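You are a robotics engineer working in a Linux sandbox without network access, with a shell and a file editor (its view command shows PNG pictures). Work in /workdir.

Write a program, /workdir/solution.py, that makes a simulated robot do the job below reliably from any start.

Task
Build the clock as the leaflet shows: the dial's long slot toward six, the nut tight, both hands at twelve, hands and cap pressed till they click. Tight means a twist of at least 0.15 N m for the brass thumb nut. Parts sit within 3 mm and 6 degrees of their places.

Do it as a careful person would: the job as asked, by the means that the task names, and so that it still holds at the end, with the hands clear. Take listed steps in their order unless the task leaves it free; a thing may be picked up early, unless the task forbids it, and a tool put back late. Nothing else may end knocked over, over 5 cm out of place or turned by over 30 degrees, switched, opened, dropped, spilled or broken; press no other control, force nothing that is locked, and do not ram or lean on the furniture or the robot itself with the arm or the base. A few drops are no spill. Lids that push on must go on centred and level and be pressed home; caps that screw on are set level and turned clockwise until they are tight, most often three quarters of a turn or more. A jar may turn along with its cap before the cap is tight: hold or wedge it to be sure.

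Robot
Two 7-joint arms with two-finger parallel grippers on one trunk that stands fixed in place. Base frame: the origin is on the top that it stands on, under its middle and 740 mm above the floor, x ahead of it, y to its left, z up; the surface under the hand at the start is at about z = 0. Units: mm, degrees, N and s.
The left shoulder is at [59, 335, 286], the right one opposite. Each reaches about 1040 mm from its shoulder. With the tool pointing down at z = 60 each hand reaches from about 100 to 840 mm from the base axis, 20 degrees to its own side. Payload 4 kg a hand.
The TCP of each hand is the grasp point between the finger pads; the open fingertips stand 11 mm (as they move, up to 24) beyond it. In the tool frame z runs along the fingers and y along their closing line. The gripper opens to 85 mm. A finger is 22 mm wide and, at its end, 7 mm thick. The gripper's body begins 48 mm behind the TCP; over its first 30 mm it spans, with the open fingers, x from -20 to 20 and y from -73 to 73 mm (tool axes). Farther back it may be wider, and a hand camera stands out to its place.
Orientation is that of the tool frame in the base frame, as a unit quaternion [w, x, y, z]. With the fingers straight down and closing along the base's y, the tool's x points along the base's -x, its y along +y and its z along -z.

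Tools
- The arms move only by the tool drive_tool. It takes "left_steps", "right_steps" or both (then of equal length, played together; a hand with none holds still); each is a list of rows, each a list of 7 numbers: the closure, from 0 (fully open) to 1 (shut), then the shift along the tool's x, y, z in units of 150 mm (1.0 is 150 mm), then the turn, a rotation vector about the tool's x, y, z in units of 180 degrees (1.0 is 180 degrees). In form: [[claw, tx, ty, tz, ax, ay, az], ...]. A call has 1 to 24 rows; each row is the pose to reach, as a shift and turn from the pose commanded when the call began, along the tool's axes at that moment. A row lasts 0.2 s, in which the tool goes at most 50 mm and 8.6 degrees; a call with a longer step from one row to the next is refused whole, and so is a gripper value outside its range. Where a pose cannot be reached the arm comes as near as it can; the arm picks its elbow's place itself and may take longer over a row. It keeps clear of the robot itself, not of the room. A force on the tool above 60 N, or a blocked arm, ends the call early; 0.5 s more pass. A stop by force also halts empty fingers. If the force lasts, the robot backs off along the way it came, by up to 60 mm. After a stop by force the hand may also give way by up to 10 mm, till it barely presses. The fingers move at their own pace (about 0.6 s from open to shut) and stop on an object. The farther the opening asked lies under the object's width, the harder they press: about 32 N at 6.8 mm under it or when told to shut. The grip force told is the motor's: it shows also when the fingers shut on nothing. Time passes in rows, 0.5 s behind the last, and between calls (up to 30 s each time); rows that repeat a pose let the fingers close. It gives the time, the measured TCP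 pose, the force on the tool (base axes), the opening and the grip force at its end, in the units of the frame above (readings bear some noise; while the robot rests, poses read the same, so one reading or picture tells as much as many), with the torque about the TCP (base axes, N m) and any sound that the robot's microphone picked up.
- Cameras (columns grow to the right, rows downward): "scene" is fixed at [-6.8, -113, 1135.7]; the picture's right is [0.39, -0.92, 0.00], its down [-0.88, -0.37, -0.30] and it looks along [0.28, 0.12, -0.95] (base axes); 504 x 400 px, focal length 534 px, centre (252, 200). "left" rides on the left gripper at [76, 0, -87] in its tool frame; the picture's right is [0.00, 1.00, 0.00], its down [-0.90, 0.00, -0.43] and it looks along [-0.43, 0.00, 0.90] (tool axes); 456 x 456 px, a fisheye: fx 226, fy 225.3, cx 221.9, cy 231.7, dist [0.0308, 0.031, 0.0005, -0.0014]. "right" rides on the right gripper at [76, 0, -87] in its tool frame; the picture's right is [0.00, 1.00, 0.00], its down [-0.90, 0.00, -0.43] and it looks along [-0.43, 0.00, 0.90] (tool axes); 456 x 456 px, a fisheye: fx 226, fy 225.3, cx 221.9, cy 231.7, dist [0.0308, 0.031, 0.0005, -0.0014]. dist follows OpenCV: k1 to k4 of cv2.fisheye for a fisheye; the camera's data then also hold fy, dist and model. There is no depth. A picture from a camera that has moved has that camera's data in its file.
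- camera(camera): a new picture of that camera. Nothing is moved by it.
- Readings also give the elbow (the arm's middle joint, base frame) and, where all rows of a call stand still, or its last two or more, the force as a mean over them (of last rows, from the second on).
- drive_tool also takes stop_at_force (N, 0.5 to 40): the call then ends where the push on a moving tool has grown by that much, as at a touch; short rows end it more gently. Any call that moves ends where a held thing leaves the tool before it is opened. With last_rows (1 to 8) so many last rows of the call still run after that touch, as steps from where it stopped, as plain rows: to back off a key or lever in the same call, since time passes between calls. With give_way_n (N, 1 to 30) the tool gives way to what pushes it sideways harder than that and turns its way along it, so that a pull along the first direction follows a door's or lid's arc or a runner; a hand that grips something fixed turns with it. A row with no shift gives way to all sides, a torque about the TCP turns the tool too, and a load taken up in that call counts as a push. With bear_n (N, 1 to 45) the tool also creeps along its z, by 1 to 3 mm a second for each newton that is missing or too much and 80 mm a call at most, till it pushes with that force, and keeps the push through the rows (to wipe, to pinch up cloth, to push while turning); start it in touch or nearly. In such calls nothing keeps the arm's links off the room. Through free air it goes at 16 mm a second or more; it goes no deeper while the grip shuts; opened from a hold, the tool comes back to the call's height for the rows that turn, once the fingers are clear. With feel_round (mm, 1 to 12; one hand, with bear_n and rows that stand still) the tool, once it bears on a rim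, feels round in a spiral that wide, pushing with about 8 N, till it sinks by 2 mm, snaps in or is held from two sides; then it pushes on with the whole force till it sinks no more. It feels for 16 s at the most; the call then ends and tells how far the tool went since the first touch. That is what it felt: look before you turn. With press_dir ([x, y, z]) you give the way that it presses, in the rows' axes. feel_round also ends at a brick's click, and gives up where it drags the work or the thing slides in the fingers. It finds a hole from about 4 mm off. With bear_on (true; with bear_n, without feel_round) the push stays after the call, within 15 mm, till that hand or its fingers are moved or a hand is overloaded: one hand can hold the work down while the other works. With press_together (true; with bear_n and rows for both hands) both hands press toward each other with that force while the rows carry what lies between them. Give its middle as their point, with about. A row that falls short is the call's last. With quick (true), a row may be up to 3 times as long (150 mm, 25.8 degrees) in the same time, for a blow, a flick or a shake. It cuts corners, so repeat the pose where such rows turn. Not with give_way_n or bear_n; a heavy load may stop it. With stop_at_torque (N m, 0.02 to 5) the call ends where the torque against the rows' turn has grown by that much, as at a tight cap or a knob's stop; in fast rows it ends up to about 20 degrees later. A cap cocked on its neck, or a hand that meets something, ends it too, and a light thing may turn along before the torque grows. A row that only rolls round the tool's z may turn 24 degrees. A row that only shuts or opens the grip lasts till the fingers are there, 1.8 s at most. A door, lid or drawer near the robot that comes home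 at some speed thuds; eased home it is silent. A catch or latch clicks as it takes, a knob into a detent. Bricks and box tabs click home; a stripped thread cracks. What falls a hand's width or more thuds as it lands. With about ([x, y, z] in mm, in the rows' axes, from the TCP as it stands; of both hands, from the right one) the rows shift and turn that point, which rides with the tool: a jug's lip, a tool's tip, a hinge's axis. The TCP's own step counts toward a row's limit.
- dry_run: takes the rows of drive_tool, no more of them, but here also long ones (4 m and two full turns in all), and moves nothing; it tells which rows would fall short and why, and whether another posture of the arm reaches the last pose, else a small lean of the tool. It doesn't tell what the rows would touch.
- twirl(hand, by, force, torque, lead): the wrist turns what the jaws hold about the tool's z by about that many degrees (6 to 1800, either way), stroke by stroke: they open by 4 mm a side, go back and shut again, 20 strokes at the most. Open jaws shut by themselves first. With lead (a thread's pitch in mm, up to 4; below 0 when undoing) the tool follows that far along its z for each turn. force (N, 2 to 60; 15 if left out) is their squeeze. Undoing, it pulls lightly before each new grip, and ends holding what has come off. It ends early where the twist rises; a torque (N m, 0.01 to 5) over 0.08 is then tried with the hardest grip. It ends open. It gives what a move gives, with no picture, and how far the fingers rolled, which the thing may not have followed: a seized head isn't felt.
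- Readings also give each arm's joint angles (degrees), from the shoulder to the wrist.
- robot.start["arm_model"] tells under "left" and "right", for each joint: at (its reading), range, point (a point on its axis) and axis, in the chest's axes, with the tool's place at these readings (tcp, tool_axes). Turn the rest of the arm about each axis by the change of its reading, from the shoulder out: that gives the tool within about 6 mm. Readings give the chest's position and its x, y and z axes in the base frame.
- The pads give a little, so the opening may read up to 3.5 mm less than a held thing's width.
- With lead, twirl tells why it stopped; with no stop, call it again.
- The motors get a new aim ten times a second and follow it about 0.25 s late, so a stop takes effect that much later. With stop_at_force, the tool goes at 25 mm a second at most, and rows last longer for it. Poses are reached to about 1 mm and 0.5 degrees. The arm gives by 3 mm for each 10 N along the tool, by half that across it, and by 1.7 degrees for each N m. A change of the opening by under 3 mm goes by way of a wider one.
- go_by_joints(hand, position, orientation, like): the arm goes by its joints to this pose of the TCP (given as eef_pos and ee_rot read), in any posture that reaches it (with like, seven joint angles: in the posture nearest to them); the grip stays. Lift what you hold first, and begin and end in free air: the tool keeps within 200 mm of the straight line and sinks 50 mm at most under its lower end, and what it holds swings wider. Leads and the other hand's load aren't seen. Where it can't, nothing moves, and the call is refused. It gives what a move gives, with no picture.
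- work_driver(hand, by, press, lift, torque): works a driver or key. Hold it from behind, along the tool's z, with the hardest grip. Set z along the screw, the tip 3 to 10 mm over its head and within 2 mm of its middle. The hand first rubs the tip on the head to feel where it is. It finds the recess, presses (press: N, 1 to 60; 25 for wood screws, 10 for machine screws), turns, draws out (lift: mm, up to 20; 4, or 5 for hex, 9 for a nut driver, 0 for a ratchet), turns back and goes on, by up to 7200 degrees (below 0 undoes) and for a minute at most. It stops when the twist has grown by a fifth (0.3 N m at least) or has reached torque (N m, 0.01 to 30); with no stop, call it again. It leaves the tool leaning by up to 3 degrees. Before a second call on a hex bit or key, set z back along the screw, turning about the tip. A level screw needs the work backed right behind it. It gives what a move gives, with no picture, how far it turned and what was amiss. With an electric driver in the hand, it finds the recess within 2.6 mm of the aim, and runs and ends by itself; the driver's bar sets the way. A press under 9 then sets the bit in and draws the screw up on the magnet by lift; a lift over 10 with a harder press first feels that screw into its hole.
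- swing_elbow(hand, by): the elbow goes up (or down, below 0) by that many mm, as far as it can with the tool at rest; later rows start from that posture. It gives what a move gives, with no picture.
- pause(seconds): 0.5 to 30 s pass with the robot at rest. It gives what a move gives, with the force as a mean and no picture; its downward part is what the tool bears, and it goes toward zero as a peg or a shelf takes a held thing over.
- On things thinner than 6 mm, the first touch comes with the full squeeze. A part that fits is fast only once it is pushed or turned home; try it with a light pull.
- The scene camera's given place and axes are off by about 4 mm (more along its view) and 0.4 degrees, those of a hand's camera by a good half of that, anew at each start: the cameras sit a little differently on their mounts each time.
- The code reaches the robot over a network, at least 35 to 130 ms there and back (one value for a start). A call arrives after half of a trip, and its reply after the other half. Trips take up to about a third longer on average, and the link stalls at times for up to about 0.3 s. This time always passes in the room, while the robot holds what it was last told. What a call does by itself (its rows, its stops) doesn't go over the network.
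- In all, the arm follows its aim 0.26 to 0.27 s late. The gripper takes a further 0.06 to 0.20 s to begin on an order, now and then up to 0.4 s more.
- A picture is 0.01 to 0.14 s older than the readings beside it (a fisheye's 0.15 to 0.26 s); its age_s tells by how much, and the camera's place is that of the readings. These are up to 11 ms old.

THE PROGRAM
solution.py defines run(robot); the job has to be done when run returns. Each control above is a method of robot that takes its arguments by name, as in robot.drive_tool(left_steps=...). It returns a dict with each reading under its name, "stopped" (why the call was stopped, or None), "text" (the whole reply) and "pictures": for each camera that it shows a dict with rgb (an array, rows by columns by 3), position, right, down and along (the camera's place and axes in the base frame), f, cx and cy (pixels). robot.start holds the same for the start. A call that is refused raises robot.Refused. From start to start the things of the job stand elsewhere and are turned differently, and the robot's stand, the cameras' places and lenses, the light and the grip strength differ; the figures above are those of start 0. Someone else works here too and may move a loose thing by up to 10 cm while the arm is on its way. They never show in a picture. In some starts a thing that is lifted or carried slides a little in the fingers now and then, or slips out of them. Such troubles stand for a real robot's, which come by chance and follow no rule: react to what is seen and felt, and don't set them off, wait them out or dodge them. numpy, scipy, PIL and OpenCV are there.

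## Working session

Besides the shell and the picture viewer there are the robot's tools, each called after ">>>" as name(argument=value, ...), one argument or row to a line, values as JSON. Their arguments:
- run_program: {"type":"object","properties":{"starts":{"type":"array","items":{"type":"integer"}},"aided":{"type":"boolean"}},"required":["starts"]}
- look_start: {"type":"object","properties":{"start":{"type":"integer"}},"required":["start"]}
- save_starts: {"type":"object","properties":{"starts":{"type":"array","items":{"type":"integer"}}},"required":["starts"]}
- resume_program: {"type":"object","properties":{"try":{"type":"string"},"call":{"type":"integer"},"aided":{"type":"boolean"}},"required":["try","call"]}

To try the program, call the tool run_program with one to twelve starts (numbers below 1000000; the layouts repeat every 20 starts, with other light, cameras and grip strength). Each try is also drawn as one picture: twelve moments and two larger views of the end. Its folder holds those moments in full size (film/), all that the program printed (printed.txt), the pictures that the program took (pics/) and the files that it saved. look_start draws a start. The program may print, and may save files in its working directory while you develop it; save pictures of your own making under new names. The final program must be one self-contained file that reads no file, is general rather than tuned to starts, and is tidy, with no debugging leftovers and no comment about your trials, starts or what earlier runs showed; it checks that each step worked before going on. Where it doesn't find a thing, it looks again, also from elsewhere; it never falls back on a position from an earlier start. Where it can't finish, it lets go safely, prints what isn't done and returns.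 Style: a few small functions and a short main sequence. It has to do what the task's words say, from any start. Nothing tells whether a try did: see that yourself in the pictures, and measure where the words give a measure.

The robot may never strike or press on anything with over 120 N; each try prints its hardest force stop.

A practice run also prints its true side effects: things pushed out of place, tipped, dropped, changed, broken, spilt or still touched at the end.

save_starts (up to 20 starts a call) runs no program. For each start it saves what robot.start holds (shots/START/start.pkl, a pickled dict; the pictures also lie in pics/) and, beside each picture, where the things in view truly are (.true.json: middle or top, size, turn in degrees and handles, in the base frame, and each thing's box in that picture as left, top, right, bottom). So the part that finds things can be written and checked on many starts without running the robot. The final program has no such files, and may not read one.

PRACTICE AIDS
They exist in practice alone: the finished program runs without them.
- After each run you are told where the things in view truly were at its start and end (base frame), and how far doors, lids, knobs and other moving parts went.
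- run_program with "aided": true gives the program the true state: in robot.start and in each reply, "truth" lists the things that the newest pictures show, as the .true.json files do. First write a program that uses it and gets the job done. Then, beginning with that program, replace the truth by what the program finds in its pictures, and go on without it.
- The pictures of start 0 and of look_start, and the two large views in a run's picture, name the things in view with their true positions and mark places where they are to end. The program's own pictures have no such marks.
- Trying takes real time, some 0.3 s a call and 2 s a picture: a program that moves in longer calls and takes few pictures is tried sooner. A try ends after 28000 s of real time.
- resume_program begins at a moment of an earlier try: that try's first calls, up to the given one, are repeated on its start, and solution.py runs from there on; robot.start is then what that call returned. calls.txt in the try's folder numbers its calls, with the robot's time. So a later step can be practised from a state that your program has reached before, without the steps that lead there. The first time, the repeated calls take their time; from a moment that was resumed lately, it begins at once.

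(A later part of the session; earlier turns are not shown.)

```bash
cd /workdir && cat src/a_geo.py src/b_arm.py
```

```text
"""Builds the sand dollar clock: dial, nut, twelve beads, hour hand, minute hand, cap.

Lengths are in mm, angles in degrees, forces in N.  A pose is a 4 x 4 matrix in the base frame.
"""
import itertools
from dataclasses import dataclass
from functools import cache, cached_property

import cv2
import numpy as np
from scipy import ndimage
from scipy.sparse.csgraph import dijkstra
from scipy.spatial.transform import Rotation

X, Y, Z = np.eye(3)


class Trouble(Exception):
    """A step did not work."""


# ---------------------------------------------------------------- geometry

def norm(v):
    return np.linalg.norm(v, axis=-1)


def unit(v):
    return v / np.maximum(norm(v), 1e-9)[..., None]


def wrap(angle, period=360):
    return (angle + period / 2) % period - period / 2


def heading(angle):
    """Level unit vectors at these angles from the x axis."""
    a = np.radians(angle)
    return np.stack([np.cos(a), np.sin(a), np.zeros_like(a)], -1)


def bearing(v):
    return np.degrees(np.arctan2(v[..., 1], v[..., 0]))


def angle_between(a, b):
    return np.degrees(np.arccos(np.clip(np.sum(unit(a) * unit(b), -1), -1, 1)))


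def pose(shift=(0, 0, 0), turn=(0, 0, 0)):
    """The pose with this origin and this rotation vector."""
    m = np.eye(4)
    m[:3, :3] = Rotation.from_rotvec(np.array(turn, float), degrees=True).as_matrix()
    m[:3, 3] = shift
    return m


def turn_of(m):
    return Rotation.from_matrix(m[..., :3, :3]).as_rotvec(degrees=True)


def inverse(m):
    return np.linalg.inv(m)


def apply(m, points):
    return points @ np.swapaxes(m[..., :3, :3], -1, -2) + (m[..., None, :3, 3] if m.ndim > 2 else m[:3, 3])


def shifted(m, by):
    m = m.copy()
    m[..., :3, 3] += by
    return m


def pointing(yaw, lean=0.0, toward=0.0):
    """A tool that points down, its camera facing along yaw, its wrist leaning toward a bearing."""
    return pose(turn=lean * heading(toward + 90)) @ pose(turn=yaw * Z) @ pose(turn=180 * Y)


def aimed(attitude, target, at=(0, 0, 0)):
    """The tool pose with this attitude that has the target at the point `at` of the tool frame."""
    m = attitude.copy()
    m[..., :3, 3] = target - attitude[..., :3, :3] @ np.array(at, float)
    return m


def circle(radius, z=0.0, count=24):
    return radius * heading(np.arange(count) * 360 / count) + z * Z


def grid(*axes):
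    return np.stack(np.meshgrid(*axes, indexing='ij'), -1).reshape(-1, len(axes)).astype(float)


# ---------------------------------------------------------------- pictures

def colour_gains(picture):
    """Factors that undo a hand camera's colour cast, found from the gripper's dark body in its picture."""
    body = np.mean(picture['rgb'][-66:-16, 130:320], (0, 1))
    return np.array([1.08, 1.02, 0.9]) * body.mean() / body


class View:
    """A hand camera's picture.  `mount` is that camera's correction, shared by all its pictures."""

    def __init__(self, picture, gains, mount, tool, width):
        rgb = np.asarray(picture['rgb'], np.float32)
        unclipped = 1 - (rgb.min(-1, keepdims=True) / 255) ** 8
        self.rgb = np.minimum(rgb * gains ** unclipped, 255).astype(np.float32)
        self.given = pose(picture['position'])
        self.given[:3, :3] = np.array([picture['right'], picture['down'], picture['along']]).T
        self.focal = np.array([picture['f'], picture['fy']])
        self.centre = np.array([picture['cx'], picture['cy']])
        self.dist = np.array(picture['dist'])
        self.mount, self.tool, self.width = mount, tool, width

    @property
    def frame(self):
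        return self.given @ pose(self.mount[:3], self.mount[3:])

    @property
    def origin(self):
        return self.frame[:3, 3]

    def stretch(self, theta):
        return 1 + np.polyval([*self.dist[::-1], 0], theta ** 2)

    def project(self, points):
        frame = self.frame
        v = (points - frame[:3, 3]) @ frame[:3, :3]
        off = np.maximum(norm(v[..., :2]), 1e-9)
        theta = np.arctan2(off, v[..., 2])
        return self.centre + self.focal * v[..., :2] * (theta * self.stretch(theta) / off)[..., None]

    def rays(self, pixels):
        v = (pixels - self.centre) / self.focal
        theta = norm(v)
        for _ in range(10):
            theta = norm(v) / self.stretch(theta)
        return np.concatenate([unit(v) * np.sin(theta)[..., None], np.cos(theta)[..., None]], -1) @ self.frame[:3, :3].T

    def shows(self, pixels):
        """Which of these pixels lie in the picture and are not taken up by the hand itself."""
        column, row = np.moveaxis(np.round(pixels).astype(int), -1, 0)
        height, width = self.free.shape
        return self.free[np.clip(row, 0, height - 1), np.clip(column, 0, width - 1)] > 0

    @cached_property
    def free(self):
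        free = np.zeros(self.rgb.shape[:2], np.uint8)
        cv2.circle(free, tuple(int(c) for c in self.centre), 250, 1, -1)
        free[:3] = free[-3:] = free[:, :3] = free[:, -3:] = 0
        for block in hand_blocks(self.width):
            self.blank(free, apply(self.tool, block))
        return free

    def blank(self, mask, points):
        """Clears the part of a mask that a convex body takes up."""
        cv2.fillConvexPoly(mask, cv2.convexHull(self.project(points).round().astype(np.int32)), 0)

    def hit(self, pixels, z):
        """Where these pixels' rays meet the level plane at height z."""
        rays, origin = self.rays(pixels), self.origin
        return origin + rays * ((z - origin[2]) / np.minimum(rays[..., 2], -1e-3))[..., None]


def sample(image, pixels):
    """The image's values between its pixels."""
    flat = pixels.reshape(-1, 2).astype(np.float32)
    padded = np.resize(flat, (-(-len(flat) // 1024), 1024, 2))
    values = cv2.remap(image.astype(np.float32), padded, None, cv2.INTER_CUBIC, borderMode=cv2.BORDER_REPLICATE)
    return values.reshape(-1, *image.shape[2:])[:len(flat)].reshape(pixels.shape[:-1] + image.shape[2:])


# ---------------------------------------------------------------- the arms

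UPPER_ARM, FOREARM, WRIST_TO_TCP = 420.8, 314.3, 309.5
CAMERA = np.array([76.0, 0.0, -87.0])
SWIVELS = np.arange(-75, 76, 12.5)


def tip_reach(width):
    """How far the fingertips stand beyond the TCP at this opening."""
    return np.sqrt(57.15 ** 2 - (width / 2 - 6) ** 2) - 32.85


def hand_blocks(width):
    """Corners, in the tool frame, of blocks that cover what the hand's camera sees of the hand."""
    tip, gap = tip_reach(width), width / 2
    half = [grid([-12, 12], [gap - 1, gap + 11], [tip + 1, tip - 38]),
            np.vstack([grid([-15, 15], [gap - 1, gap + 23], [tip - 39]), grid([-21, 21], [0, gap + 36], [tip - 85])]),
            grid([-21, 21], [30, 78], [-45, -90]), grid([-21, 40], [0, 50], [-66, -95])]
    return half + [block * [1, -1, 1] for block in half]


def zyz(m):
    """The Euler angles of rotation matrices."""
    return np.degrees(np.stack([np.arctan2(m[..., 1, 2], m[..., 0, 2]), np.arccos(np.clip(m[..., 2, 2], -1, 1)),
                                np.arctan2(m[..., 2, 1], -m[..., 2, 0])], -1))


class Arm:
    """One arm with its gripper and camera.  `shared` holds the robot's latest reply and all sounds so far."""

    def __init__(self, robot, name, shared):
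        self.robot, self.name, self.shared = robot, name, shared
        model = robot.start['arm_model'][name]
        self.side = 1 if name == 'left' else -1
        self.limit = np.array(model['range'])
        self.shoulder = np.array(robot.start['chest position']) + [*model['point'][0][:2], 0]
        self.signs = np.array([-1, 1, 1, 1, 1, 1, 1]) * np.where(np.arange(7) % 2, 1, self.side)
        self.gains, self.mount = colour_gains(robot.start['pictures'][name]), np.zeros(6)
        self.claw = 0.0
        self.aim = self.tool
        self.held = None

    def read(self, key):
        return np.array(self.shared['reply'][f'{self.name}_{key}'], float)

    @property
    def tool(self):
        m = pose(self.read('eef_pos'))
        m[:3, :3] = Rotation.from_quat(np.roll(self.read('ee_rot'), -1)).as_matrix()
        return m

    @property
    def width(self):
        return float(self.read('gripper_width'))

    @property
    def is_parked(self):
        return self.side * self.tool[1, 3] > 500

    def call(self, control, **arguments):
        reply = self.shared['reply'] = getattr(self.robot, control)(**arguments)
        self.shared['sounds'] += f" {reply.get('heard') or ''}"
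        if reply.get('heard') or reply['stopped']: print('     ~', control, reply.get('heard'), str(reply['stopped'])[:70])  # DEBUG
        return reply

    def postures(self, tools):
        """Joint angles (poses, postures, 7) for tool poses, and each posture's room to its limits and the robot."""
        wrist = (tools[:, :3, 3] - WRIST_TO_TCP * tools[:, :3, 2] - self.shoulder)[:, None]
        span = np.clip(norm(wrist), 150, 734)[..., None]
        along = (UPPER_ARM ** 2 - FOREARM ** 2 + span ** 2) / (2 * span)
        side = unit(np.cross(Z, wrist))
        swing = heading(SWIVELS)
        outward = swing[:, :1] * np.cross(unit(wrist), side) + swing[:, 1:2] * side
        elbow = along * unit(wrist) + np.sqrt(np.maximum(UPPER_ARM ** 2 - along ** 2, 1)) * outward
        upper, fore = unit(elbow), unit(wrist - elbow)
        hinge = unit(np.cross(upper, fore))
        first = zyz(np.stack([np.cross(hinge, upper), hinge, upper], -1))
        last = zyz(np.stack([np.cross(hinge, fore), hinge, fore], -2) @ (tools[:, None, :3, :3] * [-1, -1, 1]))
        q = np.concatenate([first, angle_between(upper, fore)[..., None], last], -1) * self.signs
        room = np.minimum(q - self.limit[:, 0], self.limit[:, 1] - q)
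        room[..., 3] = np.minimum(room[..., 3] * 2, q[..., 3] - 18)
        forearm = self.shoulder + np.linspace(elbow, wrist, 4)
        off_mast = np.hypot(forearm[..., 0] - forearm[..., 0].clip(-120, 0), forearm[..., 1]).min(0)
        off_shoulder = norm((forearm[-1] - self.shoulder * [1, -1, 1])[..., :2])
        return q, np.min([room.min(-1), elbow[..., 2] / 4, (off_mast - 55) / 2, (off_shoulder - 140) / 2], 0)

    def tools_at(self, joints):
        """The tool poses at these joint angles."""
        m = np.tile(pose(self.shoulder), (len(joints), 1, 1))
        for i, length in enumerate([0, UPPER_ARM, 0, FOREARM, 0, WRIST_TO_TCP, 0]):
            turn = np.outer(joints[:, i] * self.signs[i], Y if i % 2 else Z)
            m[:, :3, :3] = m[:, :3, :3] @ Rotation.from_rotvec(turn, degrees=True).as_matrix()
            m[:, :3, 3] += length * m[:, :3, 2]
        return m @ pose(turn=180 * Z)

    def rows(self, goal, pace=40.0, count=1):
        """Rows of drive_tool along the straight line to a pose, at most `pace` long each."""
        change = inverse(self.aim) @ goal
        shift, turn = change[:3, 3], turn_of(change)
        count = int(np.ceil(max(count, norm(shift) / pace, norm(turn) / 7)))
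        return [[self.claw, *(shift * k / count / 150), *(turn * k / count / 180)] for k in range(1, count + 1)]

    def drive(self, rows, **options):
        return drive({self: rows}, **options)

    def line(self, goal, pace=40.0, **options):
        """Moves straight to a pose; tells whether something stopped the hand."""
        return move({self: goal}, pace, **options)

    def miss(self, goal):
        """How far the tool is from a pose; a degree counts as a mm."""
        change = inverse(self.tool) @ goal
        return max(norm(change[:3, 3]), norm(turn_of(change)))

    def open(self, width):
        self.claw = float(np.clip(1 - width / 85, 0, 1))
        self.drive([[self.claw, 0, 0, 0, 0, 0, 0]])

    def roll(self, by, rise=0.0):
        """Turns the tool about its own axis, after drawing it back along that axis."""
        if rise:
            self.line(self.aim @ pose(-rise * Z))
        count = int(abs(by) // 23) + 1
        self.drive([[self.claw, 0, 0, 0, 0, 0, by * k / count / 180] for k in range(1, count + 1)])

    def look(self):
        picture = self.robot.camera(camera=self.name)['pictures'][self.name]
        return View(picture, self.gains, self.mount, self.tool, self.width)

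    def swing(self, goal, joints):
        quaternion = np.roll(Rotation.from_matrix(goal[:3, :3]).as_quat(), 1)
        self.call('go_by_joints', hand=self.name, position=goal[:3, 3].tolist(),
                  orientation=quaternion.tolist(), like=joints.tolist())
        self.aim = goal if self.miss(goal) < 2.5 else self.tool


def drive(rows, **options):
    """Plays rows for one hand or both, and keeps track of the poses that are then commanded."""
    steps = {f'{arm.name}_steps': np.array(rows[arm], float).tolist() for arm in rows}
    reply = next(iter(rows)).call('drive_tool', **steps, **options)
    for arm in rows:
        path = np.vstack([np.zeros(6), np.array(rows[arm])[:, 1:]]) * np.repeat([150, 180], 3)
        if reply['stopped']:
            path = ndimage.zoom(path, (20, 1), order=1)
            change = inverse(arm.aim) @ arm.tool
            path = path[:norm(path - [*change[:3, 3], *turn_of(change)]).argmin() + 1]
        arm.aim = arm.aim @ pose(path[-1, :3], path[-1, 3:])
        astray = arm.miss(arm.aim) > 4 + norm(arm.read('contact_force')) / 2
        if astray or 'now the measured one' in str(reply['stopped']) or 'bear_n' in options:
            arm.aim = arm.tool
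    return reply


def move(goals, pace=40.0, **options):
    """Moves hands straight to their poses, in step; tells whether something stopped them."""
    for _ in range(4):
        count = max(len(arm.rows(goals[arm], pace)) for arm in goals)
        stopped = drive({arm: arm.rows(goals[arm], pace, count)[:24] for arm in goals}, **options)['stopped']
        if stopped or count <= 24:
            break
    return bool(stopped)
```

```bash
cd /workdir && cat src/c_plan.py src/g_bench.py
```

```text
# ---------------------------------------------------------------- keeping clear

def solid(centre, top, half=(0, 0), radius=0.0, yaw=0.0, bottom=-1000.0):
    """An upright prism: a rectangle with these half sizes, grown by a radius."""
    return [centre[0], centre[1], half[0], half[1], radius, yaw, bottom, top]


MAST = [solid((0, 0), 90, radius=49), solid((-20, 0), 112, (90, 22), 6, bottom=84), solid((-60, 0), 700, (60, 0), 28)]
ROBOT_SOLIDS = MAST + [body for y in (330, -330) for body in (
    solid((60, y), 150, radius=48), solid((30, y), 105, (17, 30)), solid((60, y), 340, radius=62, bottom=140))]


def distance_to(solids, points):
    """Each point's distance to the nearest solid; below zero inside."""
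    nearest = np.full(points.shape[:-1], np.inf)
    for x, y, half_x, half_y, radius, yaw, bottom, top in solids:
        c, s, _ = heading(yaw)
        dx, dy = points[..., 0] - x, points[..., 1] - y
        u, v = np.abs(c * dx + s * dy) - half_x, np.abs(c * dy - s * dx) - half_y
        aside = np.hypot(np.maximum(u, 0), np.maximum(v, 0)) + np.minimum(np.maximum(u, v), 0) - radius
        above = np.maximum(points[..., 2] - top, bottom - points[..., 2])
        outside = np.hypot(np.maximum(aside, 0), np.maximum(above, 0))
        nearest = np.minimum(nearest, outside + np.minimum(np.maximum(aside, above), 0))
    return nearest


def hand_spheres(width):
    """Spheres (x, y, z, radius) in the tool frame that outline fingers, linkage, camera and wrist."""
    tip, gap = tip_reach(width), width / 2
    half = np.vstack([grid([-11, 0, 11], [gap, gap + 7], [tip], [0]),
                      grid([-10, 10], [gap + 1, gap + 7], [tip - 11, tip - 24], [1.5]),
                      grid([-7, 7], [gap + 8], [tip - 43], [10]),
                      grid([-7, 7], [gap + 20], [tip - 60], [13]),
                      grid([0], [44 + gap / 4], [-58, -80], [22]),
                      grid([62], [28], [-160], [28])])
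    return np.vstack([half, half * [1, -1, 1, 1], grid([0], [0], [-90, -130, -180, -240, -310], [48]),
                      [[*CAMERA, 14], [84, 0, -103, 26], [50, 0, -120, 25]]])


def clearance(tools, width, solids, floor=25.0):
    """How far the hand stays from the solids that rise over a floor; below zero where it meets that floor."""
    spheres = hand_spheres(width).astype(np.float32)
    centres = apply(tools.astype(np.float32), spheres[:, :3])
    room = (distance_to([s for s in solids if s[-1] > floor + 0.5], centres) - spheres[:, 3]).min(-1)
    return np.where((centres[..., 2] - spheres[:, 3]).min(-1) > floor + 0.3, room, -1)


def crowding(tools, width, solids, floor):
    """The cost of the lack of room about these poses."""
    room = clearance(tools, width, solids, floor)
    return np.where(room > 0.3, np.maximum(10 - room, 0) / 2, np.inf)


def lean_of(tools):
    return angle_between(tools[..., :3, 2], -Z)


def posture_costs(arm, routes, travel=1 / 40):
    """Joint angles at the start of each route (a few poses linked by straight lines) and their cost."""
    count, length = routes.shape[:2]
    joints, room = arm.postures(routes.reshape(-1, 4, 4))
    joints, room = joints.reshape(count, length, -1, 7), room.reshape(count, length, -1).min(1)
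    jump = np.abs(joints - joints[:, :1]).max((1, 3))
    cost = (np.maximum(28 - room, 0) / 5 + np.abs(SWIVELS) / 40 + np.maximum(jump - 30, 0) / 15
            + np.maximum(15 - np.abs(joints[..., 5]).min(1), 0) / 5
            + np.abs(joints[:, 0] - arm.read('joint angles')).max(-1) * travel)
    return joints[:, 0], np.where((room > 7) & (jump < 90), cost, np.inf)


def from_above(tools, height=45):
    """Routes that come straight down to these poses."""
    return np.stack([shifted(tools, height * Z), tools], -3)


def effort(arm, routes):
    return posture_costs(arm, routes.reshape(-1, *routes.shape[-3:]), 0)[1].min(1).reshape(routes.shape[:-3])


LOOSE_THINGS = solid((0, 0), 32, radius=2000)
CHANCE = np.random.default_rng(0)


def keeps_clear(arm, way, ends, solids, margin=25):
    """Whether a way keeps this far off the solids; near the two ends it may come as close as they do."""
    things = [body for body in solids if body not in ROBOT_SOLIDS] + [LOOSE_THINGS]
    for bodies, gap in ((ROBOT_SOLIDS, margin / 5), (things, margin)):
        room = clearance(np.concatenate([ends, way]), arm.width, bodies, -100)
        wanted = np.minimum(*(min(room[k], 2 * room[k]) + norm((way - ends[k])[:, :3, 3]) / 8 for k in (0, 1)))
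        if np.any(room[2:] < np.minimum(wanted - 3, gap)):
            return False
    return True


def stations(arm, ends, angles):
    """The two ends of a way and poses at which it might turn, with the joint angles at each."""
    shares = np.r_[0, 0, 1, 1, CHANCE.uniform(-0.3, 1.3, 90).clip(0, 1)][:, None]
    blend = angles[0] + shares * (angles[1] - angles[0])
    poses = arm.tools_at(blend)
    poses[:4] = shifted(ends[[0, 0, 1, 1]], np.outer([50, 130, 50, 130], Z))
    poses[4:, :3, 3] = ends[0, :3, 3] + shares[4:] * (ends[1] - ends[0])[:3, 3] + CHANCE.normal(0, 80, (90, 3))
    poses[4:, 0, 3] = np.minimum(poses[4:, 0, 3], 380)
    poses[4::2, 0, 3] = CHANCE.uniform(180, 380, 45)
    poses[4:, 2, 3] = CHANCE.uniform(110, 260, 90)
    options, room = arm.postures(poses)
    nearest = range(len(poses)), (np.abs(options - blend[:, None]).sum(-1) + 500 * (room < 3)).argmin(1)
    usable = room[nearest] > 3
    return np.concatenate([ends, poses[usable]]), np.concatenate([angles, options[nearest][usable]])


def find_way(arm, ends, angles, solids, margin):
    """The stations of a short way by the joints that keeps clear, neither straying nor sagging; None if there is none."""
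    poses, angles = stations(arm, ends, angles)
    shares = np.linspace(0, 1, 21)[:, None]

    @cache
    def is_free(a):
        return keeps_clear(arm, poses[a:a + 1], ends, solids, margin)

    @cache
    def is_open(a, b):
        way = arm.tools_at(angles[a] + shares * (angles[b] - angles[a]))
        way = shifted(way, (1 - shares) * (poses[a] - way[0])[:3, 3] + shares * (poses[b] - way[-1])[:3, 3])
        points = way[:, :3, 3]
        return (norm(points - points[0] - shares * (points[-1] - points[0])).max() < 150
                and points[[0, -1], 2].min() - points[:, 2].min() < 25 and keeps_clear(arm, way, ends, solids, margin))

    lengths = norm(angles[:, None] - angles) + 40
    for _ in range(600):
        following, path = dijkstra(lengths, indices=1, return_predecessors=True)[1], [0]
        while path[-1] not in (1, -9999):
            path.append(following[path[-1]])
        if path[-1] != 1:
            break
        closed = next(((k, slice(None)) for k in path[1:-1] if not is_free(k)), None)
        closed = closed or next((leg for leg in itertools.pairwise(path) if not is_open(*leg)), None)
        if closed is None:
            return [(poses[k], angles[k]) for k in path[1:]]
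        lengths[closed] = lengths[closed[::-1]] = 0
    return None


def swing_to(arm, goal, joints, solids):
    """Takes the hand to a pose, straight or by a way that is clear; tells whether it got there."""
    ends, now = np.array([arm.tool, goal]), arm.read('joint angles')
    change = inverse(arm.tool) @ goal
    straight = np.array([arm.tool @ pose(change[:3, 3] * t, turn_of(change) * t) for t in np.linspace(0, 1, 25)])
    if np.abs(joints - now).max() < 35 and keeps_clear(arm, straight, ends, solids):
        arm.line(goal)
    else:
        ways = (find_way(arm, ends, np.array([now, joints]), solids, margin) for margin in (25, 10))
        way = next(filter(None, ways), [])
        if not way or len(way) > 3: print("   legs", len(way) or None, arm.name, ends[:, :3, 3].round().tolist(), now.round().tolist(), joints.round().tolist(), arm.width)  # DEBUG
        try:
            for station in way:
                arm.swing(*station)
        except arm.robot.Refused as why:
            print("REFUSED", arm.name, why, arm.read('joint angles').round(), station[1].round(), station[0][:3, 3])  # DEBUG
            return False
    return arm.miss(goal) < 5


def go(arm, routes, costs, solids):
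    """Takes the hand to the start of the cheapest route that it can follow; returns that route's index."""
    routes = np.array(routes)
    routes = routes[:, None] if routes.ndim == 3 else routes
    costs = np.array(np.broadcast_to(costs, len(routes)), float)
    for _ in range(8):
        usable = np.flatnonzero(np.isfinite(costs))
        if not len(usable):
            break
        joints, effort = posture_costs(arm, routes[usable])
        total = effort + costs[usable, None]
        i, j = np.unravel_index(total.argmin(), total.shape)
        if not np.isfinite(total[i, j]):
            break
        chosen = usable[i]
        if swing_to(arm, routes[chosen, 0], joints[i, j], solids):
            return chosen
        costs += 8 * np.exp(-norm(turn_of(inverse(routes[chosen, 0]) @ routes[:, 0])) / 40)
    raise Trouble(f'the {arm.name} hand cannot get there')


LEANS = [(0, 0)] + list(itertools.product((12, 24, 36, 48), range(0, 360, 30)))
ATTITUDES = np.array([pointing(yaw, *lean) for yaw in range(0, 360, 20) for lean in LEANS])


CLOSE = grid([60, 15], [-65, 65], [60, 100])


def look_at(arm, target, solids, places=CLOSE, others=(), across=None):
    """A picture with the target at one of these places of the tool frame.

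    It is taken from another side than the `others`, and square to the axis `across`.
    """
    tools = np.concatenate([aimed(ATTITUDES, target, at) for at in places])
    sights = apply(tools, CAMERA[None])[:, 0] - target
    costs = lean_of(tools) / 5 + norm(sights) / 15
    if across is not None:
        costs += np.abs(angle_between(sights, across) - 90)
    for view in others:
        costs += np.maximum(50 - angle_between(sights, view.origin - target), 0) / 3
    go(arm, tools, np.where(clearance(tools, arm.width, solids) > 10, costs, np.inf), solids)
    return arm.look()


def park(arm, solids):
    """Takes a hand out of the other one's way."""
    spot = np.array([300, 600 * arm.side, 270])
    if norm(arm.tool[:3, 3] - spot) > 40:
        tools = aimed(ATTITUDES, spot)
        go(arm, tools, lean_of(tools) / 3, solids)


def look_around(arm, target, solids):
    """Six pictures from above a point, between which the wrist turns through nearly a full circle."""
    tools = aimed(ATTITUDES, target, (0, 0, 125))
    go(arm, tools, np.where(clearance(tools, arm.width, solids) > 12, lean_of(tools) / 3, np.inf), solids)
    views = []
    way = 1 if arm.read('joint angles')[6] < 0 else -1
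    for k, joint in enumerate(way * np.linspace(-150, 150, 6)):
        arm.roll((joint - arm.read('joint angles')[6]) * arm.side, -30 * (k == 3))
        views.append(arm.look())
    return views


# ---------------------------------------------------------------- what lies where

BOARD_TOP, DIMPLE_FLOOR, SHAFT_TOP = 12.0, 9.0, 66.5
LOOKING_WIDTH = 30
KINDS = (NUT, ORANGE, BLUE_BEAD, GREEN, HOUR, MINUTE, CAP)


@dataclass(eq=False)
class Sighting:
    """A patch in a part's colour and size, and how many pictures show it there."""
    kind: Kind
    point: np.ndarray
    views: list
    count: int = 1

    @cached_property
    def likeness(self):
        showing = [view for view in self.views if view.shows(view.project(self.point))]
        nearest = sorted(showing, key=lambda view: norm(view.origin - self.point))[:2]
        return match(self.kind, nearest, self.point, upright_attitudes(self.kind)[::2], 14)[1].max()


def patches(view, kinds):
    """The kind and the middle, as if it lay on the table, of each patch that may be a part."""
    reach = 1.35 * view.origin[2]
    points, rgb, shown = plan_view(view, view.origin * [1, 1, 0] + 10 * Z, reach, 1.2)
    shown &= norm((points - view.origin)[..., :2]) < reach
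    for kind in kinds:
        mask = cv2.morphologyEx((kind.coloured(rgb) & shown).astype(np.uint8), cv2.MORPH_CLOSE, np.ones((3, 3)))
        for contour in cv2.findContours(mask, cv2.RETR_LIST, cv2.CHAIN_APPROX_NONE)[0]:
            middle, sides, _ = cv2.minAreaRect(points[contour[:, 0, 1], contour[:, 0, 0], :2].astype(np.float32))
            length = kind.points[:, 0].max() + kind.radius
            if 0.55 * length < max(sides) < length + 1.5 * kind.height + 8 and 0.7 < min(sides) / kind.radius < 3.6:
                yield kind, np.array([*middle, 10])


class Bench:
    """The two arms, what they have seen, and how far the clock is built."""

    def __init__(self, robot):
        self.shared = {'reply': robot.start, 'sounds': ''}
        self.arms = [Arm(robot, name, self.shared) for name in ('left', 'right')]
        self.back = self.dial = self.stand = None
        self.dial_is_on = False
        self.filled, self.mounted = [], []
        self.overviews, self.sightings = [], []
        self.setbacks = 0

    @property
    def clicked(self):
        """Whether a part has snapped home since the sounds were cleared, and has not come off again."""
        return self.shared['sounds'].rfind('snap') > self.shared['sounds'].rfind('pop')

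    def back_outline(self, view, at):
        return back_outline(view, at, self.filled)

    def on_back(self, point):
        return np.inf if self.back is None else norm(point[:2] - self.back[:2, 3])

    def floor(self, point):
        """The height of the clock at this place; 0 beside it."""
        if self.dial_is_on and self.on_back(point) < DIAL_RADIUS:
            return DIAL_TOP
        return BACK_TOP if self.on_back(point) < BACK_RADIUS else 0.0

    def solids(self, target=None):
        """What a hand has to keep clear of, but for the part at `target`."""
        solids = list(ROBOT_SOLIDS)
        if self.back is not None:
            centre = self.back[:3, 3]
            solids += [solid(centre, BACK_TOP, radius=BACK_RADIUS + 2),
                       solid(centre, DIAL_TOP, radius=DIAL_RADIUS + 1 if self.dial_is_on else 24)]
            solids += [solid(apply(self.back, SOCKETS[hour]), 36, radius=11) for hour in self.filled]
            if target is None or self.on_back(target) > 5:
                solids += [solid(centre, SHAFT_TOP + 8, radius=9), solid(centre, 48, radius=13)]
                solids += [solid(apply(self.back, 36 * X), 60, (36, 0), 6, bearing(self.back[:3, 0]))] * (HOUR in self.mounted)
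        if self.stand is not None:
            solids += [solid(self.stand, 44, radius=32)]
            solids += [solid(self.dial[:3, 3], apply(self.dial, DISC)[:, 2].max() + 4, radius=DIAL_RADIUS + 2)] * (not self.dial_is_on)
            far = max(self.stand[0] + 100, 0 if target is None else target[0] + (11 if self.setbacks % 2 else 24))
            solids += [solid((far + step + 500, 0), top, (500, 2000)) for step, top in ((0, 75), (55, 150), (100, 330))]
        return solids + [solid(s.point, s.kind.height + BOARD_TOP * (s.kind not in NUMERALS) + 1, radius=s.kind.radius + 3)
                         for s in self.sightings if s.count > 1 and not s.kind.has_blade
                         and (target is None or norm(s.point[:2] - target[:2]) > 16)]

    def is_built_in(self, point):
        """Whether a patch here belongs to the clock itself."""
        x, y, _ = apply(inverse(self.back), point)
        on_shaft = np.hypot(x, y) < 30 or (HOUR in self.mounted and -20 < x < 85 and abs(y) < 25)
        return (on_shaft or np.hypot(x - BACK_RADIUS - 12, y) < 16
                or any(np.hypot(*(SOCKETS[hour, :2] - (x, y))) < 14 for hour in self.filled))

    def notice(self, views, centre=np.zeros(3), radius=2000):
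        """Renews the sightings about a point from new pictures."""
        def covered(point):
            return norm(point[:2] - centre[:2]) < radius and any(view.shows(view.project(point)) for view in views)

        fresh = []
        for view in views:
            for kind, point in patches(view, [kind for kind in KINDS if kind not in self.mounted]):
                raised = (view.hit(view.project(point), z + 6) for z in (DIAL_TOP, BACK_TOP))
                point = next((p for p in raised if self.floor(p) + 7 > p[2]), point)
                if not covered(point) or self.is_built_in(point) or distance_to(ROBOT_SOLIDS, point[None])[0] < -8:
                    continue
                same = next((s for s in fresh if s.kind is kind and norm(s.point - point) < 16), None)
                if same is None:
                    fresh.append(Sighting(kind, point, views))
                else:
                    same.count += 1
                    same.point += (point - same.point) / same.count
        self.sightings = [s for s in self.sightings if not covered(s.point)] + fresh

    def forget(self, point, radius=20):
        self.sightings = [s for s in self.sightings if norm(s.point[:2] - point[:2]) > radius]

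    def take(self, arm):
        """Makes room for this arm."""
        park(self.arms[arm is self.arms[0]], self.solids())
        return arm


def boards(views, centre, half, step):
    """Solids for the cells about a point in which most pictures show wood."""
    votes = 0
    for view in views:
        points, rgb, shown = plan_view(view, centre * [1, 1, 0] + BOARD_TOP * Z, half, step)
        votes = votes + shown * np.where((warmth(rgb) > 0.08) & ~is_red(rgb), 2, -3)
    return [solid(point, BOARD_TOP, (step / 2, step / 2)) for point in points[votes > 0]]


def survey(bench):
    """Pictures of the whole table, from somewhat other places each time."""
    bench.overviews = []
    for arm, places in zip(bench.arms, ([(170, 470), (380, 330), (130, 130), (380, 30)],
                                        [(130, -560), (350, -570), (380, -300), (170, -150)])):
        bench.take(arm).open(LOOKING_WIDTH)
        for place in places + CHANCE.uniform(-30, 30, (4, 2)):
            bench.overviews.append(look_at(arm, np.append(place, 0), bench.solids(), [(50, 0, 220)]))


def two_looks(bench, arm, point, farther=0, others=(), across=None):
    """Two close pictures of a point, from different sides."""
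    views = list(others)
    for _ in range(2):
        views.append(look_at(arm, point, bench.solids(), CLOSE + farther * Z, views, across))
    return views[-2:]


def nearest_arm(bench, point):
    """The arm that looks at a point with the least ado."""
    return min(bench.arms, key=lambda arm: abs(norm(point - arm.shoulder) - 520) + 200 * (arm.side * point[1] < -150)
               + 100 * arm.is_parked)


def clock_arm(bench):
    """The arm that works best over the shaft."""
    tools = from_above(aimed(SPINS @ pointing(0), bench.back[:3, 3] + 60 * Z))
    return min(bench.arms, key=lambda arm: np.median(effort(arm, tools)) + arm.is_parked)


def find_back(bench, arm):
    """Finds the back anew, with its twelve, when it is no longer where it was."""
    for _ in range(5):
        target = bench.back[:3, 3] + CHANCE.uniform(-40, 40, 3) * [1, 1, 0]
        view = look_at(arm, target, bench.solids(), [(*CHANCE.uniform((40, -40), (80, 40)), 200)])
        rough = sight_back([view], bench.filled)
        if rough is not None:
            bench.back, lead = turned_to_twelve([view], rough)
            if lead > 0.15:
                return
    raise Trouble('the back is not to be seen')


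def see_back(bench, views):
    """Corrects the back's pose from close pictures; tells whether it is about where it was."""
    at, share = fit_pose(views, bench.back_outline, bench.back, FLAT, reaches=(6, 4, 2, 1.5))
    print('   back', at[:2, 3], bearing(at[:3, 0]).round(1), round(share, 2))  # DEBUG
    if share > 0.47:
        bench.back = at
    return share > 0.47


def find_dial(bench):
    """Notes roughly where the pictures of the whole table show the dial."""
    dial = spot_dial(bench.overviews, np.array([300, -250, 0]), 480, 4)
    if dial is None:
        raise Trouble('the dial is not to be seen')
    bench.dial = dial


def get_bearings(bench):
    """Finds the back and the dial, corrects both cameras on the back, and notes where the small parts lie."""
    survey(bench)
    bench.back = sight_back(bench.overviews, bench.filled)
    if bench.back is None:
        raise Trouble('the back is not to be seen')
    find_dial(bench)
    bench.stand = bench.dial[:3, 3]
    for arm in bench.arms[::-1]:
        if not any(calibrate(bench, arm) for _ in range(3)):
            raise Trouble('the back is not seen well')
    bench.notice(bench.overviews)


def calibrate(bench, arm):
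    """Corrects a camera's mount from pictures of the back; tells whether that worked."""
    views = look_around(bench.take(arm), bench.back[:3, 3] + BACK_TOP * Z, bench.solids())
    rough = sight_back(views[-2:], bench.filled)
    if rough is not None:
        arm.mount[:] = 0
        at, share = fit_pose(views, bench.back_outline, rough, (*FLAT, 3, 3, 3, 0.25, 0.25, 0.1), reaches=(8, 6, 4, 2, 1.5))
        bench.back, lead = turned_to_twelve(views, at)
        print('   cal', arm.name, arm.mount.round(2).tolist(), bench.back[:2, 3], bearing(bench.back[:3, 0]).round(1), round(share, 2), round(lead, 2))  # DEBUG
        if share > 0.72 and lead > 0.1:
            return True
        arm.mount[:] = 0
    find_back(bench, arm)
    return False
```

```bash
cd /workdir && cat src/h_handle.py
```

```text
# ---------------------------------------------------------------- picking and setting down

SLACK = 11
AROUND = np.vstack([np.zeros(3), circle(1, 0, 6), circle(2, 0, 12), np.zeros(3), circle(1.4, 0, 7), circle(3, 0, 16)])


@dataclass
class Part:
    """A loose part as measured, the height of what it rests on, and the solids about it."""
    kind: Kind
    pose: np.ndarray
    floor: float
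    solids: list


@dataclass
class Held:
    """A part in the fingers, its pose in the tool frame, and their opening when they took it."""
    kind: Kind
    grip: np.ndarray
    width: float


def settled(bench, kind, views, at):
    """A measured pose made to agree with what the part rests on, and that thing's height."""
    lowest = apply(at, kind.points)[:, 2].min()
    floor = bench.floor(at[:3, 3]) or BOARD_TOP * (lowest > 5.5)
    foot = DIMPLE_FLOOR if kind in NUMERALS and floor == BOARD_TOP else floor
    if kind in NUMERALS and norm((apply(bench.back, SOCKETS) - at[:3, 3])[:, :2]).min() < 3:
        foot = SOCKET_FLOOR
    if tilt_of(at) < 1 and abs(lowest - foot) < 6:
        return refine(kind, views, shifted(at, (foot - at[2, 3]) * Z), rise=0.01)[0], floor
    if tilt_of(at) > 1 and not kind.has_blade:
        at = aimed(turned([bearing(at[:3, 2])], [tilt_of(at)], [0])[0], apply(at, kind.middle), kind.middle)
    return shifted(at, np.clip(floor - lowest, -2, 3) * Z), floor


def has_glint(views, at):
    """Whether a standing bead's upper end gleams, as its dome does and its flat foot doesn't."""
    disc = grid(*[np.arange(-6, 6.1, 0.5)] * 2, [18])
    points = apply(at, disc[norm(disc[:, :2]) < 5.6])
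    whites = [sample(view.rgb, view.project(points)).min(-1) for view in views]
    return any(white.max() > min(np.median(white) + 15, 240) for white in whites)


def which_way_round(bench, arm, kind, at, views):
    """A bead's pose with its dome at the right end."""
    middle, flipped = apply(at, kind.middle), at @ pose(kind.height * Z, 180 * X)
    if 30 < tilt_of(at) < 150:
        views = two_looks(bench, arm, middle, across=at[:3, 2])
        fits = [refine(kind, views, guess, tipping=10) for guess in (at, flipped)]
        print('   ends', [round(float(f[1]), 2) for f in fits], [abs(90 - angle_between(v.origin - middle, at[:3, 2])).round() for v in views])  # DEBUG
        return max(fits, key=lambda fit: fit[1])[0]
    up, down = sorted((at, flipped), key=tilt_of)
    return up if has_glint(views, up) or has_glint(two_looks(bench, arm, middle, others=views), up) else down


def inspect(bench, kind, point):
    """Measures the part of this kind that lies about here; None if there is none."""
    arm = bench.take(nearest_arm(bench, point))
    if abs(arm.width - LOOKING_WIDTH) > 8:
        arm.open(LOOKING_WIDTH)
    views = two_looks(bench, arm, point)
    at = measure(kind, views, point)
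    print('   saw', kind.name, arm.name, point.round(), None if at is None else (at[:3, 3].round(1), tilt_of(at).round()), [tuple(map(float, d)) for d in DEBUG[-4:] if len(d) == 3 and np.isscalar(d[0])]); DEBUG.clear()  # DEBUG
    bench.notice(views, point, 140)
    if at is None:
        bench.sightings = [s for s in bench.sightings if s.kind is not kind or norm(s.point - point) > 12]
        return None
    if kind in NUMERALS:
        at = which_way_round(bench, arm, kind, at, views)
    at, floor = settled(bench, kind, views, at)
    middle = apply(at, kind.middle)
    bench.forget(middle)
    wood = [cell for cell in boards(views, middle, 48, 4) if norm(cell[:2] - middle[:2]) > kind.radius + 2]
    return Part(kind, at, floor, bench.solids(middle) + wood)


def strays(bench, kind):
    """The places on the dial that look most like this part."""
    arm, centre = bench.take(clock_arm(bench)), bench.back[:3, 3] + DIAL_TOP * Z + kind.middle
    views = two_looks(bench, arm, centre, 45)
    poses, scores = match(kind, views, centre, upright_attitudes(kind)[::2], 60, 0)
    return [Sighting(kind, apply(poses[scores.argmax()], kind.centre), views)]


def find_part(bench, kind):
    """Looks closely at the likeliest places of a part, and over the whole table again if it is at none."""
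    def promise(sighting):
        on_clock = sighting.likeness > 0.5 and bench.floor(sighting.point) > 0
        return sighting.likeness + 0.3 * on_clock + 0.06 * bench.setbacks * CHANCE.random()

    for _ in range(3):
        for _ in range(5):
            best = max((s for s in bench.sightings if s.kind is kind and s.likeness > 0.38), key=promise, default=None)
            if best is None:
                break
            bench.sightings.remove(best)
            part = inspect(bench, kind, best.point)
            if part:
                return part
        survey(bench)
        bench.notice(bench.overviews)
        bench.sightings += strays(bench, kind)
    raise Trouble(f'no {kind.name} is to be found')


def grasp(spin, lean, height, slide, width):
    """A tool pose in a part's frame: the edge of the fingertips crosses the part's axis at this height."""
    return aimed(pointing(spin, lean, spin), height * Z, (-slide, 0, tip_reach(width)))


def working_grasps(kind):
    """Grasps with which a part can be fitted: tool poses in its frame, their widths and their costs."""
    for spin, lean in itertools.product(range(0, 360, 15), [0] if kind is NUT else [0, 12, -12, 24, -24]):
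        over_blade = kind.has_blade and abs(wrap(spin, 180)) > 20
        height = kind.tips + 1.3 * over_blade + 5 * np.sin(np.radians(abs(lean)))
        cost = abs(lean) / 4 + 3 * over_blade + kind.has_blade * abs(spin - 180) / 45
        yield grasp(spin, lean, height, 6 * np.sign(lean), 2 * kind.radius), 2 * kind.radius, cost


def righting_grasps(kind):
    """Grasps that serve to stand a part up."""
    for spin, lean, share, slide in itertools.product(range(0, 360, 15), (0, 15, -15, 25, -25, 35, -35, 45, -45, 55, -55),
                                                      (0.2, 0.35, 0.5), (-6, -3, 0, 3, 6)):
        if not kind.has_blade or abs(wrap(spin, 180)) < 20:
            yield grasp(spin, lean, share * kind.height, slide, 2 * kind.radius), 2 * kind.radius, 6 * share + abs(slide) / 4
    if kind.has_blade:
        yield from side_grasps(kind)


def side_grasps(kind):
    """Grasps of a part that lies on its side: by its two faces, and across its axis."""
    for spin, slide in itertools.product(range(0, 360, 15), (-6, 0, 6)):
        options = [(pose(turn=spin * Z) @ pose(turn=side * X), kind.height) for side in (90, -90)]
        options += [(pointing(spin, lean, spin), 2 * kind.radius) for lean in (70, -70, 90, -90, 110, -110)] * (not kind.has_blade)
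        for attitude, width in options:
            yield aimed(attitude, kind.middle, (slide, 0, tip_reach(width) - 3.5)), width, abs(slide) / 4


def choose_grasps(bench, arm, part, grasps, seats, seat_costs):
    """For one arm, the cost of each grasp with which to bring a part to one of the seats."""
    grasps, widths, costs = grasps
    tools, totals = part.pose @ grasps, np.full(len(costs), np.inf)
    usable = np.flatnonzero(np.isfinite(costs) & (arm.side * tools[:, 1, 3] > -360))
    if len(usable):
        reach = costs[usable] + effort(arm, from_above(tools[usable]))
        for i in usable[np.argsort(reach)][:min(np.isfinite(reach).sum(), 120)]:
            drops, seat = seats @ grasps[i], seats[0, :3, 3]
            drop_costs = seat_costs + crowding(drops, widths[i] + SLACK, bench.solids(seat), bench.floor(seat) - 1)
            best = np.argsort(drop_costs)[:48]
            totals[i] = costs[i] + (drop_costs[best] + effort(arm, from_above(drops[best]))).min()
    return totals


def pick(bench, part, grasps, seats, seat_costs):
    """Picks a part up so that it can be brought to one of the seats.

    Returns the arm that holds it, or None where no grasp serves.
    """
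    grasps, widths, costs = map(np.array, zip(*grasps))
    tools = part.pose @ grasps
    costs = costs + lean_of(tools) / 15 + 10 * np.abs(tools[:, 2, 1]) + CHANCE.random(len(costs)) * 2 * bench.setbacks
    for width in set(widths):
        costs[widths == width] += crowding(tools[widths == width], width + SLACK, part.solids, part.floor)
    totals = {arm: choose_grasps(bench, arm, part, (grasps, widths, costs), seats, seat_costs) for arm in bench.arms}
    least = {arm: (totals[arm] + effort(arm, from_above(tools))).min() + arm.is_parked + 2 * bench.setbacks * CHANCE.random()
             for arm in totals}
    arm = min(least, key=least.get)
    if not np.isfinite(least[arm]):
        return None
    i = go(bench.take(arm), from_above(tools), totals[arm], part.solids)
    print('   pick', arm.name, 'lean', lean_of(tools[i]).round(), 'yaw', bearing(-tools[i, :3, 0]).round(), 'cost', totals[arm][i].round(1))  # DEBUG
    take_hold(arm, part, tools[i], widths[i])
    arm.line(shifted(arm.aim, max(seats[0, 2, 3] + 32 - part.floor, 45) * Z), 10)
    check_hold(arm)
    return arm


def take_hold(arm, part, tool, width):
    """Comes straight down to a pose and shuts the fingers on a part that is this wide."""
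    arm.open(width + SLACK)
    arm.line(shifted(tool, 22 * Z), 15, stop_at_force=5)
    if arm.line(tool, 2, stop_at_force=4) and arm.miss(tool) > 3:
        print('   miss', (arm.tool - tool)[:3, 3], arm.read('contact_force'))  # DEBUG
        raise Trouble(f'the fingers met something beside the {part.kind.name}')
    arm.open(0)
    print('   width', arm.width, width)  # DEBUG
    if abs(arm.width - width) > 3.5:
        raise Trouble(f'the {part.kind.name} is not in the fingers')
    grip = inverse(arm.tool) @ part.pose
    grip[1, 3] -= apply(grip, part.kind.middle)[1]
    arm.held = Held(part.kind, grip, arm.width)


def check_hold(arm):
    if abs(arm.width - arm.held.width) > 2:
        raise Trouble(f'the {arm.held.kind.name} slipped in the fingers')


def let_go(arm, rise=45):
    arm.held = None
    arm.open(arm.width + 9)
    arm.line(shifted(arm.aim, rise * Z), 10)


def free_spots(bench, kind, point):
    """The two best places on the bare table, in both arms' reach, for a part from here; and the solids about."""
    spots = grid(np.arange(130, 480, 20), np.arange(-260, 261, 20), [0])
    spots = spots[np.all([np.abs(norm((spots - arm.shoulder)[:, :2]) - 490) < 200 for arm in bench.arms], 0)]
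    solids = bench.solids() + boards(bench.overviews, np.array([300, 0, 0]), 340, 12)
    room = np.minimum(distance_to(solids, spots), distance_to(ROBOT_SOLIDS, spots + 100 * Z) - 70)
    way = norm(spots - point)
    luck = 8 * bench.setbacks * CHANCE.random(len(spots))
    return spots[np.argsort(way / 20 + 15 * (way < 40) + luck - np.minimum(room, 45 + kind.span))[:2]], solids


def resting_places(bench, kind, at):
    """Poses at which to let go of a part so that it falls upright or at least gets nearer to that; and their costs."""
    axis, tilt = unit(np.cross(at[:3, 2] + 1e-3 * X, Z)), tilt_of(at)
    topples = np.degrees(np.arctan(2 * kind.radius / kind.height))
    tilts = {share * (topples - 12): 12 * share for share in (0, 0.4, 0.8) if share * topples <= tilt}
    tilts |= {90: 20} if tilt > 120 else {tilt: 30} if tilt > 20 else {}
    spots, solids = free_spots(bench, kind, at[:3, 3])
    seats, costs = [], []
    for left, drop, spot in itertools.product(tilts, (1.5, 4, 7), spots):
        poses = aimed(SPINS @ pose(turn=(tilt - left) * axis) @ aimed(at, np.zeros(3)), spot, kind.middle)
        seats.append(shifted(poses, (drop - apply(poses[0], kind.points)[:, 2].min()) * Z))
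        costs.append(tilts[left] + drop + np.maximum(20 - distance_to(solids, apply(seats[-1], kind.points)).min(1), 0))
    return np.concatenate(seats), np.concatenate(costs)


def set_down(bench, arm, seats, costs):
    """Puts the held part down at one of these poses, and notes it there."""
    kind, tools = arm.held.kind, seats @ inverse(arm.held.grip)
    costs = costs + lean_of(tools) / 15 + crowding(tools, arm.width + 9, bench.solids(), -0.7)
    i = go(arm, from_above(tools), costs, bench.solids())
    print('   down', arm.name, seats[i, :3, 3], 'tilt', tilt_of(seats[i]).round(), 'lean', lean_of(tools[i]).round())  # DEBUG
    arm.line(shifted(tools[i], 10 * Z), 15, stop_at_force=5)
    arm.line(tools[i], 1, stop_at_force=3)
    arm.held = None
    arm.open(arm.width + 14)
    arm.line(shifted(arm.aim @ pose(-20 * Z), 35 * Z), 8)
    bench.sightings.append(Sighting(kind, apply(seats[i], kind.centre), [], 2))
    bench.sightings[-1].likeness = 1


def fetch(bench, kind, seats):
    """Gets a part into a hand that can bring it to one of these poses on the back; returns that arm.

    A part that lies badly is first stood up on the bare table.
    """
    for _ in range(5):
        part = find_part(bench, kind)
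        arm = tilt_of(part.pose) < 20 and pick(bench, part, working_grasps(kind), bench.back @ seats, 0)
        if arm:
            return arm
        places = resting_places(bench, kind, part.pose)
        arm = pick(bench, part, righting_grasps(kind), *places) or pick(bench, part, side_grasps(kind), *places)
        if not arm:
            raise Trouble(f'the {kind.name} cannot be grasped where it lies')
        set_down(bench, arm, *places)
    raise Trouble(f'the {kind.name} will not stand')


def line_up(bench, arm, seats, hover):
    """Holds a part over its seat and measures both in one picture; returns the tool pose that seats it."""
    held = arm.held
    for _ in range(3):
        tools, seat = bench.back @ seats @ inverse(held.grip), apply(bench.back, seats[0, :3, 3])
        off_centre = norm((apply(tools, CAMERA[None])[:, 0] - bench.back[:3, 3])[:, :2])
        costs = off_centre / 40 + crowding(shifted(tools, 4 * Z), arm.width + 9, bench.solids(seat), bench.floor(seat))
        i = go(arm, from_above(tools, hover), costs, bench.solids())
        check_hold(arm)
        view = arm.look()
        if see_back(bench, [view]):
            seen, share = measure_held(held.kind, view, held.grip)
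            print('   held', held.kind.name, seen[:3, 3] - held.grip[:3, 3], turn_of(seen @ inverse(held.grip)), round(share, 2))  # DEBUG
            if share > 0.48 and abs(apply(seen, held.kind.middle)[1]) < 2.3:
                held.grip = seen
            return bench.back @ seats[i] @ inverse(held.grip)
        find_back(bench, arm)
    raise Trouble('the back is not to be seen')


def lower(goals, step, force, slack):
    """Lowers a held part to these poses of the hands, and tries a little to each side where it is stopped.

    Returns the offset with which it came within `slack` of the goal, or None.
    """
    def short():
        return np.mean([arm.tool[2, 3] - goal[2, 3] for arm, goal in goals.items()])

    height = short()
    for offset in AROUND * step:
        move({arm: shifted(goal, offset + height * Z) for arm, goal in goals.items()}, 4)
        move({arm: shifted(goal, offset) for arm, goal in goals.items()}, force / 6, stop_at_force=force)
        print('   lower', offset[:2], round(short(), 1), *[(a.tool[:2, 3] - goals[a][:2, 3], a.read('contact_force')) for a in goals])  # DEBUG
        if short() < slack:
            return offset
        height = short() + 2
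        move({arm: shifted(goal, offset + height * Z) for arm, goal in goals.items()}, 3)
    return None
```

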